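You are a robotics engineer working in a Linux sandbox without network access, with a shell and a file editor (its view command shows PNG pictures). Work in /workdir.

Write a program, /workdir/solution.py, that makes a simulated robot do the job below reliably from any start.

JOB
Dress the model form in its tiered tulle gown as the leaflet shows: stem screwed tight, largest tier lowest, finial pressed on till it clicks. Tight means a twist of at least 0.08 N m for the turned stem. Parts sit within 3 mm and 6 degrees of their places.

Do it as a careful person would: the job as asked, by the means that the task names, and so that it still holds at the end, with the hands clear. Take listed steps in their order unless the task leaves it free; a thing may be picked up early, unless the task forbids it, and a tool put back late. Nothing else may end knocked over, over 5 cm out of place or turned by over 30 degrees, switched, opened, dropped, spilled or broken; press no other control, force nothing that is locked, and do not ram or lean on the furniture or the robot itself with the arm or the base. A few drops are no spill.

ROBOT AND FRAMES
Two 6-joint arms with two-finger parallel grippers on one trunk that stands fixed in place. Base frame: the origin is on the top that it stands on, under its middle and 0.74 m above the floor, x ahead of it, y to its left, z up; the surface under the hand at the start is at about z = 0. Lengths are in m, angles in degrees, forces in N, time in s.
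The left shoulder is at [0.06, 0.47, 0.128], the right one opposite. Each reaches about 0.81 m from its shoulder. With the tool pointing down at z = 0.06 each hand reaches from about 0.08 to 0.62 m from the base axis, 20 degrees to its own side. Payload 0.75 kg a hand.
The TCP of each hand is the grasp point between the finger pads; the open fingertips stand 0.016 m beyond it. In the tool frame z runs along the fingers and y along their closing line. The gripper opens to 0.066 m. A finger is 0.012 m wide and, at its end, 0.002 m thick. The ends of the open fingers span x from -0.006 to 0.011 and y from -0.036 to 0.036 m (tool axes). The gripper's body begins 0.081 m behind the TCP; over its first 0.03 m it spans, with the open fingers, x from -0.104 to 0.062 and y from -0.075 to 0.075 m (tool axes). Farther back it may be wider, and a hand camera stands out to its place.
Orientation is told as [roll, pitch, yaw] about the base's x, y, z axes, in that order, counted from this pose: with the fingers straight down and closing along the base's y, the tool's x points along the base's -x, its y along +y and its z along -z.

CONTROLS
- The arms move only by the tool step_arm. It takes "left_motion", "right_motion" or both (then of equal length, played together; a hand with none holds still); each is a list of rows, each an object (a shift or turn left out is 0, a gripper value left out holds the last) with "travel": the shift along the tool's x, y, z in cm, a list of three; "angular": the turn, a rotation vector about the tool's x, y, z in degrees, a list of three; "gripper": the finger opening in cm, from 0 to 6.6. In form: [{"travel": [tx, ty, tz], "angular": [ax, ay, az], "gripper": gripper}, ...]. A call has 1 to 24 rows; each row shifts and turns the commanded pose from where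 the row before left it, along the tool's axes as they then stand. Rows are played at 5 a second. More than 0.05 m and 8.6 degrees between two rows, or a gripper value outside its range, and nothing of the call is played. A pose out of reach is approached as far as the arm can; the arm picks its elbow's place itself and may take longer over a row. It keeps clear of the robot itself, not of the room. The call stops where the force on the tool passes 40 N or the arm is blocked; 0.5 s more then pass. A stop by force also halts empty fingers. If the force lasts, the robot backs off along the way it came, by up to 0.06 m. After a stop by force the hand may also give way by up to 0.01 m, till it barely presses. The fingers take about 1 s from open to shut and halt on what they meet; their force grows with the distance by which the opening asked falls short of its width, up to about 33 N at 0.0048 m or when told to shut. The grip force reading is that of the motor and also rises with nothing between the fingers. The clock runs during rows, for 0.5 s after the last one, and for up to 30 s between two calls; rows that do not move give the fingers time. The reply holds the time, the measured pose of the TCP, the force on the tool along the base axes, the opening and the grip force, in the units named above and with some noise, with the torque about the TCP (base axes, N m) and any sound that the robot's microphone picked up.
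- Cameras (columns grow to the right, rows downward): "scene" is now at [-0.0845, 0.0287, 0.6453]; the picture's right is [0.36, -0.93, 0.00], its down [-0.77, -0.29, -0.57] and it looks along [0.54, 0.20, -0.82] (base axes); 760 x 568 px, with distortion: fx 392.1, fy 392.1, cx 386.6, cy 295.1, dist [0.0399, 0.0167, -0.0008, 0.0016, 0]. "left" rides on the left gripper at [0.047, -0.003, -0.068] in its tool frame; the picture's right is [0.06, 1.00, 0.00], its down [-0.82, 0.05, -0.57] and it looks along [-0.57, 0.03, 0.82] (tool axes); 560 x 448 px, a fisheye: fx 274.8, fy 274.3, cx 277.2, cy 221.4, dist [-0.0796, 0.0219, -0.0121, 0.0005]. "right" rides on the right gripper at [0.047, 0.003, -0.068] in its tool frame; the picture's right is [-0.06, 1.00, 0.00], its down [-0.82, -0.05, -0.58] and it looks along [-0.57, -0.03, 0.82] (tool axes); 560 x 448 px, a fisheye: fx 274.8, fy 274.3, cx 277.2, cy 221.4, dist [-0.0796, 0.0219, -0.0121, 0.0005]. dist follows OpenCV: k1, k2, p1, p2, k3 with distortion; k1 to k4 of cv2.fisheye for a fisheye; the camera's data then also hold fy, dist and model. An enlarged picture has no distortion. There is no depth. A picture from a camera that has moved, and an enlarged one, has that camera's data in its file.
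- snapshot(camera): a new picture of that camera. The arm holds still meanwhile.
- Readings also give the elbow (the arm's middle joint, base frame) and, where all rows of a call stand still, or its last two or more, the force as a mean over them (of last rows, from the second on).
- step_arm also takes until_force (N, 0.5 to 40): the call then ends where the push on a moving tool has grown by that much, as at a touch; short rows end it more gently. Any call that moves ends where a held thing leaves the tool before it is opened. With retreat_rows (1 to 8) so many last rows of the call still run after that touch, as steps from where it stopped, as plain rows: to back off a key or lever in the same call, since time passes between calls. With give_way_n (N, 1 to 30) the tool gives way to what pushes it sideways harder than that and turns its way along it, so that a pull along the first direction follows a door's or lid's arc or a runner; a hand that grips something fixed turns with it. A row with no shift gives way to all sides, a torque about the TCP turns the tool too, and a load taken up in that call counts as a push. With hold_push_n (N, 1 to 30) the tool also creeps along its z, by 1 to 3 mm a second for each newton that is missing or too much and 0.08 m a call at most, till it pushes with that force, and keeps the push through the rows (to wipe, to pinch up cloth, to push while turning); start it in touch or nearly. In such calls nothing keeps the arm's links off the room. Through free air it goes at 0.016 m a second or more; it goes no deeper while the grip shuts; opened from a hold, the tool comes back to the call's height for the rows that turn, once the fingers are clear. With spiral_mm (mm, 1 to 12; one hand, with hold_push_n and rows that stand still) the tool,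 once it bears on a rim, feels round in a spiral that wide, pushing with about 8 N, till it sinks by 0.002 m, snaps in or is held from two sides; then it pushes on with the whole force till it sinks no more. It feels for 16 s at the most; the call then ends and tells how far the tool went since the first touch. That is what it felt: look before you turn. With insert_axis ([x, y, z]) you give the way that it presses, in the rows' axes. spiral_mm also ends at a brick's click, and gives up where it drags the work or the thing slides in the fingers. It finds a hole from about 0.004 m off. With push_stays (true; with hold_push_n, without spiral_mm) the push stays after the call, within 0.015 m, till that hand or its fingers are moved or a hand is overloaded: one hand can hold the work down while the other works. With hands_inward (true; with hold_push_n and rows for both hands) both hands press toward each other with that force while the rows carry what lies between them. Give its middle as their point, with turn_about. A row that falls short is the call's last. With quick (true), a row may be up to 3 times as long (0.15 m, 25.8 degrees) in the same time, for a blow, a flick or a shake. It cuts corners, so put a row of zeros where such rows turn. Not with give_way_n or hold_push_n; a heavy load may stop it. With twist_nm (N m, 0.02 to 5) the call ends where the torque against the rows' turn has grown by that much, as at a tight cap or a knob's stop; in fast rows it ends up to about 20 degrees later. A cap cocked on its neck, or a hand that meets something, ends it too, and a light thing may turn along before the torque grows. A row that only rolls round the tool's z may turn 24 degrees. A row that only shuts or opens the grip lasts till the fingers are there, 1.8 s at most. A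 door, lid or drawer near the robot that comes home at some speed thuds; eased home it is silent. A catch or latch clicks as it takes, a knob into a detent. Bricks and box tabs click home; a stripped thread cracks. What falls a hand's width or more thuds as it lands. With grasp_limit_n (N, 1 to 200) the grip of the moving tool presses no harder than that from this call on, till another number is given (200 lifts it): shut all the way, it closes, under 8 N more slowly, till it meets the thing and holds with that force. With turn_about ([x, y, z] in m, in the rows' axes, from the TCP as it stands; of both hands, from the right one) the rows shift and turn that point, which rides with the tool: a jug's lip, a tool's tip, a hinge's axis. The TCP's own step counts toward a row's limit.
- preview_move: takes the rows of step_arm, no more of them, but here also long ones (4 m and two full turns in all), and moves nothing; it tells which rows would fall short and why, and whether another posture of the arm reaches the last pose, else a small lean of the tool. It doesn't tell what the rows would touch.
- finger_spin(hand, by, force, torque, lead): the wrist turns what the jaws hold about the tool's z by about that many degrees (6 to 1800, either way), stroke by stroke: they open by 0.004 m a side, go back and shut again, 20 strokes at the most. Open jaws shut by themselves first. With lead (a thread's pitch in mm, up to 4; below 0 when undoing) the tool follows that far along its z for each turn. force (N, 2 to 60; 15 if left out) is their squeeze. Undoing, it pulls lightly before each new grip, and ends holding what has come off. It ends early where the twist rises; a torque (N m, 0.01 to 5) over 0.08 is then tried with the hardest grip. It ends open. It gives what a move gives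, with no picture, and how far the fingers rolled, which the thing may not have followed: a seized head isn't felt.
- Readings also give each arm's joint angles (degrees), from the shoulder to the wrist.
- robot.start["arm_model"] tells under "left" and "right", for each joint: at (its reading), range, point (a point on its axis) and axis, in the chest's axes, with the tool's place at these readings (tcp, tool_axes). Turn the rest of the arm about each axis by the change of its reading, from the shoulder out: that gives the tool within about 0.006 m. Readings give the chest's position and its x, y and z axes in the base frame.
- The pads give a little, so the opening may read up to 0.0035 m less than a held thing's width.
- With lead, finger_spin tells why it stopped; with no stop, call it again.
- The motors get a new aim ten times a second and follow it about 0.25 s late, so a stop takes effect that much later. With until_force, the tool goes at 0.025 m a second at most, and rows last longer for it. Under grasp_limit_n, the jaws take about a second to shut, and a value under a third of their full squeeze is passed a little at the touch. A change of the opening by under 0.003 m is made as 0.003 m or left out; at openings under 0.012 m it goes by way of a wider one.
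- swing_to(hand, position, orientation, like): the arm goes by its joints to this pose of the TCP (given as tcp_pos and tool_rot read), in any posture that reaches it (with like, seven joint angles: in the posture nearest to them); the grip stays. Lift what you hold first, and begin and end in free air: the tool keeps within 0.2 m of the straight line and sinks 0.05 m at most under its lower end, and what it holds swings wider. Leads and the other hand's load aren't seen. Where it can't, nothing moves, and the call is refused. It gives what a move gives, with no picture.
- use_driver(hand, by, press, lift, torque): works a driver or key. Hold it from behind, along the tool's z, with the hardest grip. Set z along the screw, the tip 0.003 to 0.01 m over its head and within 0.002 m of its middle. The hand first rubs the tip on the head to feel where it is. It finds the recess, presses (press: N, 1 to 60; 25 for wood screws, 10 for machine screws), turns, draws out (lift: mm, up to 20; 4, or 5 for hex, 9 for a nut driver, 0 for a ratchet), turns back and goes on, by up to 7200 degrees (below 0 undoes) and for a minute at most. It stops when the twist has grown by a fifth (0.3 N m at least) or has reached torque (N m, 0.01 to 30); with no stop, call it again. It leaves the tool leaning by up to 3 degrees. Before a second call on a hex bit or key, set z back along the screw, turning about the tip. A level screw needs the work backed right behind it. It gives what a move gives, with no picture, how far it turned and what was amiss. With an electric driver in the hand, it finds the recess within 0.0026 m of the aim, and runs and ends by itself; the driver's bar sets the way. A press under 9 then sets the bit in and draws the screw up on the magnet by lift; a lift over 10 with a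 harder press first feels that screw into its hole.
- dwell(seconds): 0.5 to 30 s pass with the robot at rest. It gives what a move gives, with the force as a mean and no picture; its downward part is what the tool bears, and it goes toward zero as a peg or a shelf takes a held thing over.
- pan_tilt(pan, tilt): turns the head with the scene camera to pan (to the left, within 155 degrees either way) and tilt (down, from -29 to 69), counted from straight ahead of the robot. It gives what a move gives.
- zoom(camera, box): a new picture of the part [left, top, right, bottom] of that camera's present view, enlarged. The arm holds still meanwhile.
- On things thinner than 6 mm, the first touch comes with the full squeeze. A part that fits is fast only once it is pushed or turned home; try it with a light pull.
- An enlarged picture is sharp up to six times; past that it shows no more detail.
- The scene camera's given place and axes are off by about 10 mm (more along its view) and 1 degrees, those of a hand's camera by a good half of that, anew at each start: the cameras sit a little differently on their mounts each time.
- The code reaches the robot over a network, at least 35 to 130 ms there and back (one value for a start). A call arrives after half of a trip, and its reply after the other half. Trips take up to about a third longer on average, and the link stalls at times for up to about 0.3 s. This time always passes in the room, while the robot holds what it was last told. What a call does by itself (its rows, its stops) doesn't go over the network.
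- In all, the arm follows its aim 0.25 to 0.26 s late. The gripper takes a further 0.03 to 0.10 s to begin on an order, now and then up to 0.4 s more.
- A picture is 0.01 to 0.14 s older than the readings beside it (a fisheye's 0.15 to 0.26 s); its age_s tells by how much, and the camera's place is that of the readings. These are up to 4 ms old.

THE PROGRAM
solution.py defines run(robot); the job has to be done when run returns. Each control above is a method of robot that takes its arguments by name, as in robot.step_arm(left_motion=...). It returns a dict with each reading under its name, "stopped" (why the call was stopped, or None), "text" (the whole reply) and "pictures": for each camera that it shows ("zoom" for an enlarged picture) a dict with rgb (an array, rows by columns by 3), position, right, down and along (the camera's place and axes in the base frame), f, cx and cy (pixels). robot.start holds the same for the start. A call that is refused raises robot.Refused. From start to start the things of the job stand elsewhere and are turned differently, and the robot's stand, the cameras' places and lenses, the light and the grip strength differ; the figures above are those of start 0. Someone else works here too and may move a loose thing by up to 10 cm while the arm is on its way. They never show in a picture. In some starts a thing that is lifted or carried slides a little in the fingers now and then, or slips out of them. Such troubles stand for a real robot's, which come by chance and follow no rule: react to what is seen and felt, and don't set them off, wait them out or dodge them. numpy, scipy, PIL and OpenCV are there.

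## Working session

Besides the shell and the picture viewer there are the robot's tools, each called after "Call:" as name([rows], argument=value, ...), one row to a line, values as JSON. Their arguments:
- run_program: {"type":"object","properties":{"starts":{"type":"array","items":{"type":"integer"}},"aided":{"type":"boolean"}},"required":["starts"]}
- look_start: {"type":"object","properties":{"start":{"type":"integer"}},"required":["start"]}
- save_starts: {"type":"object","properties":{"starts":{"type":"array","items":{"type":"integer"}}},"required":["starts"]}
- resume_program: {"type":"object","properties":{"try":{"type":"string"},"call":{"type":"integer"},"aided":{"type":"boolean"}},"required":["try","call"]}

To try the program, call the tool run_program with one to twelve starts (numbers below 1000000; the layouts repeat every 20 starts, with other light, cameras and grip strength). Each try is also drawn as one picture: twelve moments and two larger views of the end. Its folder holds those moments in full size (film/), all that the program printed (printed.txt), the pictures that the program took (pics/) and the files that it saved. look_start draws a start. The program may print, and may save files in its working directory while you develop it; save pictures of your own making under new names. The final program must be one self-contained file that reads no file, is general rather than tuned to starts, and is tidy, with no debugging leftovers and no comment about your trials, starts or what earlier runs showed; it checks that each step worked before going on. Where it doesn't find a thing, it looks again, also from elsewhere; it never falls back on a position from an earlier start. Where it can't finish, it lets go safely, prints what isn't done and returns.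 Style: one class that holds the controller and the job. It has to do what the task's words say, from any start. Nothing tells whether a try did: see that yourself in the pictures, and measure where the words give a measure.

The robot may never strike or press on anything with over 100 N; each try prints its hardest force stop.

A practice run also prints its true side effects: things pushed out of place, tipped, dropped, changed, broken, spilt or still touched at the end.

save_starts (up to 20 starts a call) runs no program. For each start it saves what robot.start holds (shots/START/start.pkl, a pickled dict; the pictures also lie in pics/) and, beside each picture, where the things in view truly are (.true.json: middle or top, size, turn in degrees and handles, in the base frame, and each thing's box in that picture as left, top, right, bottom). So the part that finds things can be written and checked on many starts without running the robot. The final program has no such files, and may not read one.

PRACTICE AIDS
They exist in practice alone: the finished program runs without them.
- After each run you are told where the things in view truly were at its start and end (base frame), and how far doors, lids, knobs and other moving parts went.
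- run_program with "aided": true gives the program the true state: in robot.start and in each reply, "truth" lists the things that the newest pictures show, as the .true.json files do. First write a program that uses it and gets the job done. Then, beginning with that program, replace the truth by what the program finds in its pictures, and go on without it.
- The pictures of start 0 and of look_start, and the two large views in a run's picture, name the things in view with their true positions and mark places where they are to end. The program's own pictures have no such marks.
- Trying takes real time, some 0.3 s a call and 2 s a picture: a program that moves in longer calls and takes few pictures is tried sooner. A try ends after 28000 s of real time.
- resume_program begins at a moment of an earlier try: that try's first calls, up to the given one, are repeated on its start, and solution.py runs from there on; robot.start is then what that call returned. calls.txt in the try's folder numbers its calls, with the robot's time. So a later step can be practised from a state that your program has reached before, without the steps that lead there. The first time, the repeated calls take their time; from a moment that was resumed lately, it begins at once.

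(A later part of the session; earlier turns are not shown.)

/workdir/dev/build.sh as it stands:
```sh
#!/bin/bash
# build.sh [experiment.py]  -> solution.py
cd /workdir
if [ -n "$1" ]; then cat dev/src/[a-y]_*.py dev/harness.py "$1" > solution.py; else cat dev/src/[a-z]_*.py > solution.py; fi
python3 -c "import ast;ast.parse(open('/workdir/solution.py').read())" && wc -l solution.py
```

Call:
run_program(starts=[6,12], aided=true)

```text
start 6: the program ran to its end; ended at 1044 s after 1239 calls; force stops 0; side effects: none; picture: runs/074_start6/film.png
truly, at the start (base frame, m): model form foot middle [0.271, 0.069, 0.017], turned -67.0 degrees; hoop cage middle [0.202, -0.149, 0.038], turned 5.0 degrees; largest tulle tier middle [0.43, 0.44, 0.056], turned 90.0 degrees; large tulle tier middle [0.44, 0.255, 0.046], turned 90.0 degrees; medium tulle tier middle [0.422, -0.152, 0.04], turned 94.0 degrees; small tulle tier middle [0.459, 0.095, 0.033], turned 85.0 degrees; satin sash middle [0.267, 0.19, 0.014], turned -121.0 degrees; model bodice middle [0.225, 0.279, 0.04], turned 168.0 degrees; neck ruff middle [0.287, 0.475, 0.006], turned -22.0 degrees; pearl choker middle [0.405, -0.009, 0.004], turned 13.0 degrees; turned stem middle [0.1, 0.15, 0.014], turned -97.0 degrees; neck finial middle [0.047, 0.341, 0.01], turned -177.0 degrees; double bearing middle [0.295, -0.25, 0.015], turned -90.0 degrees; half bearing middle [0.22, -0.25, 0.008], turned -90.0 degrees; double bearing middle [0.295, -0.306, 0.015], turned -90.0 degrees; half bearing middle [0.22, -0.306, 0.008], turned -90.0 degrees
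truly, at the end (base frame, m): model form foot middle [0.271, 0.068, 0.017], turned -67.0 degrees; hoop cage middle [0.271, 0.068, 0.058], turned 4.0 degrees; largest tulle tier middle [0.271, 0.067, 0.062], turned 29.0 degrees; large tulle tier middle [0.271, 0.067, 0.094], turned 49.0 degrees; medium tulle tier middle [0.271, 0.067, 0.123], turned 124.0 degrees; small tulle tier middle [0.27, 0.067, 0.152], turned 116.0 degrees; satin sash middle [0.271, 0.067, 0.186], turned 127.0 degrees; model bodice middle [0.272, 0.068, 0.228], turned 158.0 degrees; neck ruff middle [0.271, 0.067, 0.246], turned -96.0 degrees; pearl choker middle [0.271, 0.067, 0.255], turned 33.0 degrees; turned stem middle [0.271, 0.068, 0.046], turned -34.0 degrees; neck finial middle [0.271, 0.066, 0.273], turned 134.0 degrees; rubber buffer middle [0.295, -0.418, 0.007], turned -90.0 degrees; feed block middle [0.445, -0.5, 0.027], turned -90.0 degrees; half bearing middle [0.22, -0.418, 0.008], turned -90.0 degrees; rubber buffer middle [0.295, -0.362, 0.007], turned -90.0 degrees
The form is dressed.

start 12: the program ran to its end; ended at 1029 s after 1133 calls; force stops 0; side effects: none; picture: runs/074_start12/film.png
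truly, at the start (base frame, m): model form foot middle [0.314, 0.013, 0.017], turned 34.0 degrees; hoop cage middle [0.149, -0.014, 0.038], turned 173.0 degrees; largest tulle tier middle [0.41, 0.488, 0.056], turned 64.0 degrees; large tulle tier middle [0.435, 0.239, 0.046], turned 89.0 degrees; medium tulle tier middle [0.392, -0.151, 0.04], turned 80.0 degrees; small tulle tier middle [0.459, 0.083, 0.033], turned 91.0 degrees; satin sash middle [0.156, 0.364, 0.014], turned -145.0 degrees; model bodice middle [0.247, 0.559, 0.014], turned 130.0 degrees; neck ruff middle [0.142, 0.215, 0.006], turned -145.0 degrees; pearl choker middle [0.161, 0.113, 0.004], turned -55.0 degrees; turned stem middle [0.227, 0.216, 0.014], turned 144.0 degrees; neck finial middle [0.321, 0.157, 0.01], turned -98.0 degrees; feed block middle [0.445, -0.5, 0.027], turned -90.0 degrees; rubber buffer middle [0.295, -0.418, 0.007], turned -90.0 degrees; thumb nut middle [0.445, -0.595, 0.008], turned 90.0 degrees; fluter yoke middle [0.39, -0.325, 0.014], turned -90.0 degrees
truly, at the end (base frame, m): model form foot middle [0.314, 0.012, 0.017], turned 23.0 degrees; largest tulle tier middle [0.314, 0.013, 0.062], turned -6.0 degrees; large tulle tier middle [0.314, 0.012, 0.094], turned 45.0 degrees; medium tulle tier middle [0.314, 0.012, 0.123], turned 99.0 degrees; small tulle tier middle [0.314, 0.012, 0.152], turned 120.0 degrees; satin sash middle [0.314, 0.013, 0.186], turned -157.0 degrees; model bodice middle [0.316, 0.014, 0.228], turned 120.0 degrees; neck ruff middle [0.314, 0.013, 0.246], turned 6.0 degrees; pearl choker middle [0.314, 0.013, 0.255], turned 122.0 degrees; turned stem middle [0.314, 0.012, 0.046], turned 102.0 degrees; neck finial middle [0.314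, 0.013, 0.273], turned 117.0 degrees; rubber buffer middle [0.295, -0.418, 0.007], turned -90.0 degrees; feed block middle [0.445, -0.5, 0.027], turned -90.0 degrees; half bearing middle [0.22, -0.418, 0.008], turned -90.0 degrees; rubber buffer middle [0.295, -0.362, 0.007], turned -90.0 degrees; half bearing middle [0.22, -0.362, 0.008], turned -90.0 degrees
Setback: the turned stem is not where it was
Setback: the finial is not in the fingers
The form is dressed.
```

```bash
cd /workdir; for s in 6 12; do echo == $s; grep -E "MOVE|SHORT|picked|PRINT|LOWER|NOTE" runs/074_start$s/dev.log | grep -v "SHORT \[0. 0. 0.\]" | cut -c1-220 | grep -vE "largest|large |medium|small|cage"; done
```

```text
== 6
[290 t=100] MOVE stem left from [101. 151.  14.] to [ 80. 255.  14.] lean -10.0 -10.0  
[290 t=100] SHORT [ 1.  -7.9 -0. ]
[304 t=155] picked load [-2.3  0.7 14.4] F [ 0.2  -0.05 -2.45] w 26.7 ff 22.3
[329 t=172] MOVE stem left from [ 78. 253.  14.] to [155. -45.  26.] lean -38.0 52.0  
[329 t=172] SHORT [ 0. -0. -0.]
[337 t=184] picked load [ 0.4 -0.6 14.2] F [ 0.13 -0.28 -2.46] w 26.5 ff 22.1
[344 t=194] MOVE stem left from [155. -46.  26.] FORM [274.  72.  46.] lean -0.0 -0.0  
[344 t=194] SHORT [ 0.  0. -0.]
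[357 t=213] picked load [-0.8 -0.6 14.4] F [ 0.1  -0.56 -2.34] w 26.2 ff 22.3
[369 t=227] LOWER stem left 3.1 0.5,1.5,26.7:1.2 0.3,0.3,19.8:1.7 -2.0,-1.2,15.1:0.5 -0.2,1.1,12.9:0.1 0.4,0.7,11.3:1.1 0.6,0.2,10.9:1.6 -0.3,0.6,5.8:0.6 0.0,0.4,4.5:12.6 0.6,-0.7,3.1:14.9
[506 t=384] SHORT [ 0.  0. -0.]
[522 t=408] picked load [ 1.1 -0.5 14.9] F [-0.03  0.45 -2.96] w 30.8 ff 21.9
[544 t=434] SHORT [ 0. -0. -0.]
[557 t=454] picked load [-1.2 -0.  14.3] F [ 0.64 -0.16 -2.11] w 31.1 ff 22.4
[581 t=483] SHORT [ 0. -0. -0.]
[596 t=505] picked load [-0.4 -0.4 13.7] F [ 0.4  -0.12 -2.04] w 30.8 ff 21.8
[620 t=533] SHORT [ 0.  0. -0.]
[629 t=548] picked load [-0.1 -0.7 13.3] F [-0.3  -0.1  -2.59] w 31.1 ff 21.9
[653 t=578] SHORT [ 0. -0. -0.]
[662 t=592] picked load [ 0.6 -1.1 12.4] F [-0.09 -0.53 -1.98] w 30.5 ff 22.3
[684 t=618] MOVE sash left from [268. 193.  14.] to [365. 360.  14.] lean -20.0 -20.0  
[684 t=618] SHORT [ 4.8 -6.4 -0. ]
[700 t=640] picked load [-4.7  0.5 13.8] F [ 0.09 -0.15 -2.42] w 32.1 ff 21.5
[709 t=653] MOVE sash left from [365. 360.  14.] FORM [273.  70. 186.] lean 10.0 10.0  
[709 t=653] SHORT [ 0. -0. -0.]
[719 t=665] picked load [-1.2 -0.5 14.7] F [ 0.08  0.21 -2.48] w 32.4 ff 21.7
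[734 t=685] LOWER sash left -0.6 -0.3,-0.0,25.3:1.2 -0.1,-0.2,21.0:1.7 -1.0,0.2,17.5:1.6 -0.8,0.7,13.5:1.6 1.7,0.1,11.8:1.7 0.5,-0.6,7.7:0.4 -0.2,-0.6,0.8:1.0 0.6,0.9,-0.1:1.3 0.3,0.7,-0.5:2.2 0.4,0.6,-0.6:3.8 0.6,0.4,-0
[746 t=694] MOVE bodice left from [224. 281.  66.] to [425. 330.  66.] lean 10.0 10.0  
[746 t=694] SHORT [ 5.2 -6.  -0. ]
[753 t=705] picked load [ 6.7 -0.5 13.5] F [ 1.1  -0.5  -2.48] w 13.5 ff 21.6
[761 t=714] MOVE bodice left from [426. 330.  66.] FORM [273.  71. 254.] lean 10.0 10.0  
[761 t=714] SHORT [ 0. -0. -0.]
[772 t=727] picked load [-0.3 -0.4 17.2] F [ 0.72 -0.2  -2.63] w 13.5 ff 21.3
[787 t=746] LOWER bodice left -0.6 0.4,-2.2,27.0:2.3 2.0,0.6,19.5:2.2 -0.5,-1.1,19.0:2.0 -1.6,-1.0,16.4:2.1 0.0,-0.9,13.5:2.1 1.4,1.6,11.0:2.2 -1.4,0.0,8.6:2.5 -0.6,-0.2,8.4:1.0 0.0,0.8,5.2:2.1 0.6,-0.6,-0.2:4.0 0.2,-0.7
[796 t=756] MOVE ruff left from [284. 478.   7.] to [290. 330.   7.] lean -0.0 -0.0  
[796 t=756] SHORT [ 8.   0.3 -0. ]
[804 t=766] picked load [ 7.   0.  15.3] F [ 0.15  0.02 -2.3 ] w 23.0 ff 21.5
[812 t=776] MOVE ruff left from [289. 330.   7.] FORM [273.  70. 248.] lean 10.0 10.0  
[812 t=776] SHORT [ 0. -0. -0.]
[823 t=788] picked load [ 0.7 -0.2 16. ] F [ 0.65  0.07 -2.58] w 23.0 ff 21.9
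[838 t=809] LOWER ruff left -1.3 -0.6,-0.6,34.0:2.7 1.1,0.9,26.6:2.5 -0.3,0.7,24.8:1.4 -0.3,0.6,21.7:1.0 -0.8,0.1,20.6:1.5 -0.0,-0.7,17.3:2.0 -0.9,-0.7,13.1:2.4 0.2,-0.9,7.9:2.4 -0.0,-0.2,2.4:2.4 0.3,1.6,0.0:2.2 0.6,0.4,
[846 t=818] MOVE choker right from [408.  -4.   4.] to [ 230. -105.    4.] lean 10.0 10.0  
[846 t=818] SHORT [ 4.8  6.4 -0. ]
[860 t=840] picked load [ 7.4 -0.8 12.5] F [-0.24 -0.23 -2.3 ] w 23.5 ff 21.5
[868 t=852] MOVE choker left from [ 232. -105.    4.] FORM [273.  71. 255.] lean 10.0 10.0  
[868 t=852] SHORT [ 0.  0. -0.]
[881 t=873] picked load [ 0.2 -0.9 15.5] F [ 0.2  -0.2  -1.82] w 23.2 ff 22.1
[894 t=891] LOWER choker left -0.6 -0.3,1.5,21.8:2.4 -0.3,1.3,16.8:0.3 0.0,0.1,15.8:2.3 0.2,-0.3,10.0:2.0 -0.0,-0.2,6.0:2.2 0.3,-0.5,4.1:2.5 -0.8,0.9,-0.4:2.8 -0.2,-0.0,-0.8:5.1 0.1,0.2,-0.8:3.4 0.2,0.5,-0.6:7.1
[1163 t=901] MOVE finial left from [ 46. 342.  10.] to [320. 300.  10.] lean -1.0 -0.0  
[1163 t=901] SHORT [-0.9 -8.  -0. ]
[1175 t=956] picked load [ 1.8  0.3 15.7] F [ 0.01 -0.22 -2.42] w 18.6 ff 22.0
[1183 t=968] MOVE finial left from [320. 300.  10.] FORM [273.  71. 273.] lean -38.0 52.0  
[1183 t=968] SHORT [ 0. -0. -0.]
[1192 t=979] picked load [ 0.3 -0.7 16. ] F [-0.19  0.26 -1.85] w 18.6 ff 22.1
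[1205 t=997] LOWER finial left 1.0 -0.5,0.8,20.3:1.2 -0.6,0.4,16.1:1.7 0.2,0.5,13.8:1.6 0.1,0.2,10.6:1.9 0.1,0.3,8.2:1.6 1.3,-0.8,4.7:1.1 -0.8,-0.7,1.6:1.9 0.4,0.3,1.5:3.1 0.9,-0.2,1.4:4.6 -0.4,-0.7,1.0:9.0
   [1228] step_arm NOTE heard: snap
[1239 t=1044] PRINT The form is dressed.
== 12
[307 t=90] MOVE stem left from [225. 222.  14.] to [305. 360.  14.] lean 1.0 0.0  
[307 t=90] SHORT [ 4.4 -6.7 -0. ]
[309 t=113] PRINT Setback: the turned stem is not where it was
[335 t=131] MOVE stem left from [254. 132.  14.] to [260. 255.  26.] lean -39.0 52.0  
[335 t=131] SHORT [ 0. -0. -0.]
[347 t=151] picked load [-0.1  0.5 15.2] F [-0.11 -0.3  -2.77] w 26.8 ff 21.7
[354 t=161] MOVE stem left from [261. 253.  26.] FORM [316.  21.  46.] lean -0.0 -0.0  
[354 t=161] SHORT [ 0. -0. -0.]
[361 t=172] picked load [ 0.2 -0.2 14.2] F [ 0.4  -0.12 -2.8 ] w 26.4 ff 22.3
[374 t=188] LOWER stem left 4.3 0.7,1.0,24.3:0.8 1.3,0.0,17.0:1.3 -0.7,0.5,14.3:0.1 -0.2,-0.1,14.2:-0.0 -0.3,-0.9,13.5:2.4 -0.8,0.1,10.8:1.2 0.2,0.7,9.5:0.9 0.1,1.1,7.1:0.7 -0.4,0.2,4.4:14.6 -0.5,0.3,4.3:9.5
[518 t=353] SHORT [ 0.  0. -0.]
[529 t=369] picked load [-1.7 -0.7 13.6] F [-0.19 -0.23 -2.02] w 30.8 ff 21.2
[550 t=394] SHORT [ 0.  0. -0.]
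[561 t=412] picked load [-1.8  0.3 14.8] F [ 0.43 -0.25 -2.67] w 31.0 ff 21.3
[583 t=440] SHORT [ 0. -0. -0.]
[595 t=457] picked load [-0.1  0.1 14.2] F [ 0.53 -0.63 -2.92] w 30.8 ff 21.6
[626 t=494] SHORT [ 0.  0. -0.]
[635 t=508] picked load [-1.3 -0.6 15.3] F [-0.15  0.27 -2.54] w 30.6 ff 22.2
[655 t=532] SHORT [ 0. -0. -0.]
[673 t=557] picked load [-0.7 -0.4 14.4] F [ 0.03  0.13 -2.4 ] w 30.8 ff 21.9
[737 t=583] MOVE sash left from [152. 369.  14.] to [305. 420.  14.] lean -10.0 -10.0  
[737 t=583] SHORT [ 5.4 -5.9 -0. ]
[747 t=598] picked load [ 7.4 -0.4 15.5] F [-0.33 -0.9  -3.16] w 32.7 ff 21.5
[756 t=606] MOVE sash left from [306. 421.  14.] FORM [316.  20. 186.] lean 10.0 10.0  
[756 t=606] SHORT [ 0. -0. -0.]
[763 t=613] picked load [-1.3  0.3 14.4] F [ 0.38 -0.21 -3.08] w 32.5 ff 21.6
[779 t=634] LOWER sash left -0.3 0.6,-1.1,29.2:2.5 -0.4,0.7,20.2:2.0 0.0,-0.1,14.7:2.2 0.0,-0.3,14.8:1.6 0.1,-0.8,11.4:1.9 -0.6,-1.1,10.1:2.2 1.0,1.2,8.8:1.2 0.6,2.0,4.0:-1.1 0.4,0.3,-0.3:5.2 0.2,0.6,-0.4:6.8 -0.6,0.7,-0
[834 t=642] MOVE bodice left from [255. 577.  12.] to [335. 300.  12.] lean 8.0 10.0  
[834 t=642] SHORT [ 7.   3.8 -0. ]
[844 t=660] picked load [ 6.9  0.8 12.2] F [ 0.15  0.42 -2.97] w 13.9 ff 21.7
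[855 t=671] MOVE bodice left from [342. 298.   8.] to [395. 405.  66.] lean -38.0 70.0  
[855 t=671] SHORT [ 0. -0. -0.]
[868 t=687] picked load [ 3.7 -0.4 16.1] F [ 0.07  0.2  -2.68] w 13.7 ff 21.6
[875 t=697] MOVE bodice left from [394. 404.  66.] FORM [316.  21. 254.] lean 20.0 20.0  
[875 t=697] SHORT [ 0. -0. -0.]
[889 t=716] picked load [ 0.2  0.1 15.2] F [ 0.75  0.13 -2.51] w 13.9 ff 20.5
[910 t=742] LOWER bodice left -0.1 2.6,-0.2,27.6:2.6 0.6,1.1,19.7:3.0 -2.0,-0.6,17.4:1.6 -0.1,0.3,17.5:2.5 -0.2,-0.1,11.0:2.7 -0.2,0.3,10.9:3.2 -1.3,0.8,5.3:2.4 0.0,0.0,1.8:2.4 0.0,0.2,1.6:2.2 0.9,-1.5,0.2:6.1 -0.4,-0.1,
[917 t=751] MOVE ruff left from [140. 219.   7.] to [305. 405.   7.] lean -0.0 -0.0  
[917 t=751] SHORT [ 2.4 -7.6 -0. ]
[926 t=763] picked load [ 8.1 -0.3 14.6] F [-0.01  0.03 -2.64] w 23.0 ff 21.7
[933 t=771] MOVE ruff left from [307. 404.   7.] FORM [317.  21. 248.] lean -30.0 -30.0  
[933 t=771] SHORT [ 0. -0. -0.]
[945 t=784] picked load [ 0.2 -0.2 14.5] F [ 0.06  0.16 -2.34] w 23.6 ff 21.9
[961 t=805] LOWER ruff left -0.1 -1.0,-2.5,32.4:3.0 -0.2,0.1,22.2:2.9 1.2,0.4,19.9:3.1 -0.6,1.0,18.4:3.0 -0.9,-0.1,18.0:2.0 0.8,0.0,14.2:-0.9 1.6,-0.7,8.3:2.7 -0.9,0.2,2.8:1.9 -1.2,-0.2,0.4:2.2 -0.9,-0.8,0.2:-1.2 -0.8,-0
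[969 t=814] MOVE choker left from [161. 118.   4.] to [335. 270.   4.] lean -0.0 -0.0  
[969 t=814] SHORT [ 2.2 -7.7 -0. ]
[978 t=829] picked load [ 6.5 -0.5 13.1] F [-0.19  0.01 -2.34] w 23.2 ff 20.4
[986 t=843] MOVE choker left from [337. 269.   4.] FORM [316.  20. 255.] lean -30.0 -30.0  
[986 t=843] SHORT [ 0. -0. -0.]
[999 t=857] picked load [-0.3 -0.4 15.8] F [-0.04  0.5  -2.12] w 23.4 ff 21.7
[1017 t=881] LOWER choker left -0.7 -1.9,-1.1,21.4:-3.5 -0.4,0.2,16.3:3.5 -2.7,-0.9,12.3:3.7 -0.6,0.4,13.1:-2.5 0.3,0.2,13.4:-0.7 1.1,0.7,9.9:-4.0 -1.1,-0.4,7.5:3.1 -0.2,-0.4,6.4:3.9 0.2,-0.8,6.1:5.2 -0.4,0.8,5.0:1.0 -0.
[1029 t=890] MOVE finial left from [321. 166.  10.] to [335. 255.  10.] lean 19.0 20.0  
[1029 t=890] SHORT [ 5.2 -6.1 -0. ]
[1038 t=904] picked load [ 4.8 -0.9 13.2] F [ 0.01 -0.12 -2.93] w 19.2 ff 22.4
[1045 t=911] MOVE finial left from [334. 253.  10.] FORM [317.  20. 273.] lean -38.0 52.0  
[1045 t=911] SHORT [ 0. -0. -0.]
[1056 t=925] picked load [ 1.2 -0.5 13.6] F [-0.44  0.33 -2.44] w 18.8 ff 21.8
[1068 t=940] LOWER finial left 0.9 -0.1,-0.2,21.6:1.4 -0.8,-0.2,16.0:1.5 0.3,0.3,13.1:1.6 0.4,0.7,11.0:0.6 0.6,0.5,9.6:1.1 0.9,-0.3,8.5:1.4 -0.6,-0.2,3.9:0.6 -0.2,-0.9,1.0:3.7 -0.0,-0.7,0.9:6.7
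[1078 t=952] PRINT Setback: the finial is not in the fingers
   [1107] step_arm NOTE heard: snap
[1133 t=1029] PRINT The form is dressed.
```

```bash
cd /workdir; awk '/^\[1068/,0' runs/074_start12/dev.log | cut -c1-260 | head -60; sed -n 1070,1085p runs/074_start12/calls.txt | cut -c1-300
```

```text
[1068 t=940] LOWER finial left 0.9 -0.1,-0.2,21.6:1.4 -0.8,-0.2,16.0:1.5 0.3,0.3,13.1:1.6 0.4,0.7,11.0:0.6 0.6,0.5,9.6:1.1 0.9,-0.3,8.5:1.4 -0.6,-0.2,3.9:0.6 -0.2,-0.9,1.0:3.7 -0.0,-0.7,0.9:6.7
[1071 t=944]   fit left finial r10 pw 0.66 at [316.9  20.2 274.7] mv [ 0.1 -0.2  1.7] tilt 0.5 dt 0.5
[1072 t=945] CHECKPOINT press
[1074 t=947]   fit left finial r15 pw 0.61 at [316.5  20.5 274.9] mv [-0.4  0.3  0.2] tilt 0.4 dt 0.2
[1078 t=952] PRESS 
[1078 t=952] PRINT Setback: the finial is not in the fingers
[1082 t=961] CHECKPOINT finial
[1084 t=965]   fit left finial r20 pw 0.58 at [316.4  20.8 274.7] mv [-0.4  0.4  1.7] tilt 0.5 dt 0.5
[1087 t=970] CHECKPOINT press
[1089 t=975]   fit right finial r15 pw 0.60 at [317.2  18.8 274.7] mv [ 0.9 -2.  -0. ] tilt 1.0 dt 1.3
[1095 t=982]    settle 0.8 z 276.7 1.5,-1.3,-1.0:2 -1.7,-0.6,2.4:-2 1.4,-1.1,1.9:-2 -0.2,0.6,0.9:1 -0.2,0.8,0.6:2
   [1107] step_arm NOTE heard: snap
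[1111 t=1000]   fit right finial r10 pw 0.59 at [317.3  18.5 273.8] mv [ 0.6 -2.   0.8] tilt 0.3 dt 0.3
[1111 t=1000] PRESS 291.9:4:w13.1 291.6:7:w13.1 291.6:11:w13.1 291.4:9:w13.1 291.4:7:w13.1 291.6:5:w13.1 291.5:7:w13.1 291.5:10:w13.1 291.3:13:w13.1 291.2:15:w13.1 290.1:14:w13.1 290.5:8:w13.1
[1113 t=1002]   fit right finial r15 pw 0.61 at [317.2  18.3 273.8] mv [-0.2 -0.2  0. ] tilt 0.1 dt 0.2
[1120 t=1010]    settle 0.8 z 275.9 -1.0,-0.9,-1.5:1 1.1,-0.1,0.0:-2 0.5,0.9,-4.7:2 -0.8,-1.2,3.0:-2 -0.1,-0.7,2.2:-3 -0.2,0.1,0.8:0
[1127 t=1019]    settle 0.6 z 275.4 1.7,1.0,0.7:-1 -0.1,1.2,0.1:5 -1.2,-0.6,0.2:3 -0.5,1.1,0.9:2 -0.2,-0.7,0.2:3 0.1,-0.4,0.4:2
[1130 t=1022]   fit right finial r10 pw 0.56 at [317.   19.2 273.8] mv [ 0.2 -1.2  0.8] tilt 0.8 dt 0.8
[1130 t=1022] DONE finial [317.   19.4 273.3] [0.314, 0.013, 0.273]
[1133 t=1029] PRINT The form is dressed.
[1133 t=1029] END cpu 67
1070 943.5 s step_arm
1071 943.6 s zoom
1072 944.8 s dwell
1073 946.7 s step_arm
1074 946.7 s zoom
1075 948.1 s step_arm
1076 949.3 s step_arm
1077 950.5 s step_arm
1078 952.3 s step_arm
1079 953.3 s dwell
1080 954.9 s step_arm
1081 959.7 s step_arm
1082 960.8 s dwell
1083 964.8 s step_arm
1084 964.8 s zoom
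1085 969.0 s step_arm
```

```bash
cd /workdir; ls runs/074_start12/fits | awk -F_ '$1>1050' | grep jpg; tail -n 400 runs/074_start12/moves.txt | awk '$1>1068 && $1<1082' | cut -c1-400; grep -n "def grasp" -A22 dev/src/b_geom.py | head -80; grep -l "finial is not in the fingers" runs/*/printed.txt | head -30
```

```text
1056_left_finial.jpg
1058_left_finial.jpg
1059_left_choker.jpg
1071_left_finial.jpg
1074_left_finial.jpg
1084_left_finial.jpg
1086_scene_survey.jpg
1089_right_finial.jpg
1111_right_finial.jpg
1113_right_finial.jpg
1130_right_finial.jpg
1070.00000 1.00000 0.00000 2.00000 -1.05020 -0.03131 1.69967 -0.06402 0.52362 0.03339 -1.03999 -0.02458 1.70291 -0.08375 0.53673 0.04356 0.01287 -0.00138 -0.00242 -0.02037 0.00751 0.01472 -1.04964 -0.03577 1.57138 -0.06432 0.65636 0.03377 -1.03909 -0.05581 1.56286 -0.08422 0.66771 0.04545 -1.05081 -0.03149 1.56087 -0.05980 0.67666 0.02792 -0.43000 0.62000 -1.93000
1073.00000 1.00000 0.00000 2.00000 -1.05122 -0.03199 1.55971 -0.05923 0.67654 0.02728 -1.03909 -0.05581 1.56286 -0.08422 0.66771 0.04545 0.01287 -0.00138 0.00810 -0.02180 -0.01278 0.01472 -1.05085 0.25315 0.93206 -0.05967 1.38976 0.02706 -1.03849 0.25962 0.93404 -0.08406 1.38082 0.04441 -1.05045 0.26323 0.93279 -0.06842 1.38527 0.03356 -2.64000 4.54000 -3.56000
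1075.00000 1.00000 0.00000 2.00000 -1.05045 0.26323 0.93279 -0.06842 1.38527 0.03356 -1.03849 0.25962 0.93404 -0.08406 1.38082 0.04441 0.01287 -0.01146 0.00736 -0.01826 -0.00829 0.01399 -1.04975 0.21597 1.07297 -0.06356 1.28747 0.02691 -1.03737 0.17396 1.08644 -0.07920 1.27534 0.03776 -1.05066 0.21618 1.07429 -0.06526 1.28350 0.03180 3.09000 -5.24000 2.70000
1076.00000 1.00000 0.00000 2.00000 -1.05066 0.21618 1.07429 -0.06526 1.28350 0.03180 -1.03737 0.17396 1.08644 -0.07920 1.27534 0.03776 0.01287 -0.01165 0.00604 -0.01656 -0.00432 0.00910 -1.05005 0.19263 1.19161 -0.06346 1.19217 0.02679 -1.03638 0.15067 1.20376 -0.07740 1.18400 0.03275 -1.05063 0.19535 1.18629 -0.05737 1.19337 0.02268 2.70000 -5.38000 2.28000
1077.00000 1.00000 0.00000 1.00000 -1.05063 0.19535 1.18629 -0.05737 1.19337 0.02268 -1.03638 0.15067 1.20376 -0.07740 1.18400 0.03275 0.01287 -0.01430 0.01137 -0.01742 -0.00553 0.01321 -1.05005 0.19263 1.19161 -0.06346 1.19217 0.02679 -1.03544 0.14802 1.20909 -0.08349 1.18280 0.03933 -1.05014 0.19430 1.19004 -0.06418 1.19250 0.02419 2.74000 -5.17000 2.14000
1081.00000 1.00000 0.00000 7.00000 -1.05108 0.19207 1.19178 -0.06171 1.19463 0.02236 -1.03544 0.14802 1.20909 -0.08349 1.18280 0.03933 0.01287 -0.01594 0.01294 -0.01670 -0.00586 0.01321 0.13963 -0.43633 1.83260 0.00000 1.74533 0.00000 0.15497 -0.46331 1.85164 -0.01646 1.73563 0.01007 0.14502 -0.44583 1.84783 -0.02127 1.73451 0.00542 2.91000 0.10000 2.00000
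124:def grasp(shape, slant=0):
125-    """How a part is held: at which height (mm) and width, and how far beyond the TCP."""
126-    if slant == ENDWISE:
127-        top = shape.hull[-1][1]
128-        return Record(height=top / 2, width=top / 1000, beyond=PINCH - 0.003)
129-    return Record(height=shape.grip, width=shape.width / 1000, beyond=PINCH)
130-
131-
132-def opening_for(width):
133-    return min(width + 0.018, WIDE_OPEN)
134-
135-
136:def grasp_point(shape, pivot, axis, grip, axes):
137-    """Where the TCP is when it holds a part."""
138-    return on_axis(shape, pivot, axis, grip.height) - grip.beyond * axes[..., 2]
139-
140-
141-def approaches(shape, axis):
142-    """For each slant, tool axes that are turned about a part's axis in several ways."""
143-    slanted = tool_axes(0, SLANTS)[:, None]
144-    if abs(axis[2]) > 0.95:
145-        return align(UP, axis) @ euler('ZY', np.arange(36) * 10 * DEG, 0) @ slanted
146-    level = unit(np.cross(UP, axis))
147-    rolls = np.add.outer([0, 180], [0, -8, 8, -15, 15, -22, 22]).ravel() * DEG
148-    axes = np.c_[np.cross(level, axis), level, axis] @ euler('ZY', rolls, 0) @ slanted
149-    if grasp(shape, ENDWISE).width > WIDE_OPEN - 0.01:
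150-        return axes
151-    headings = np.arctan2(level[1], level[0]) + np.repeat([0, np.pi], 7)
152-    leans = np.tile([-35, -27, -20, -10, 10, 22, 35], 2) * DEG
153-    return np.vstack([axes, [tool_axes(headings, leans)]])
154-
155-
156-def ring_points(shape, rings, axis, count):
157-    """Points on rings (radius, height) around a part's axis, told from its pivot."""
158-    around = np.arange(count) * 2 * np.pi / count
runs/052_start184/printed.txt
runs/074_start12/printed.txt
```

```bash
cd /workdir; awk 'length>100' dev/src/*.py; dev/build.sh; cp solution.py dev/final_v4.py; cp -r dev/src dev/src_bak13; python3 -m pyflakes solution.py 2>&1 | head
```

```text
1827 solution.py
python3.13: No module named pyflakes
```

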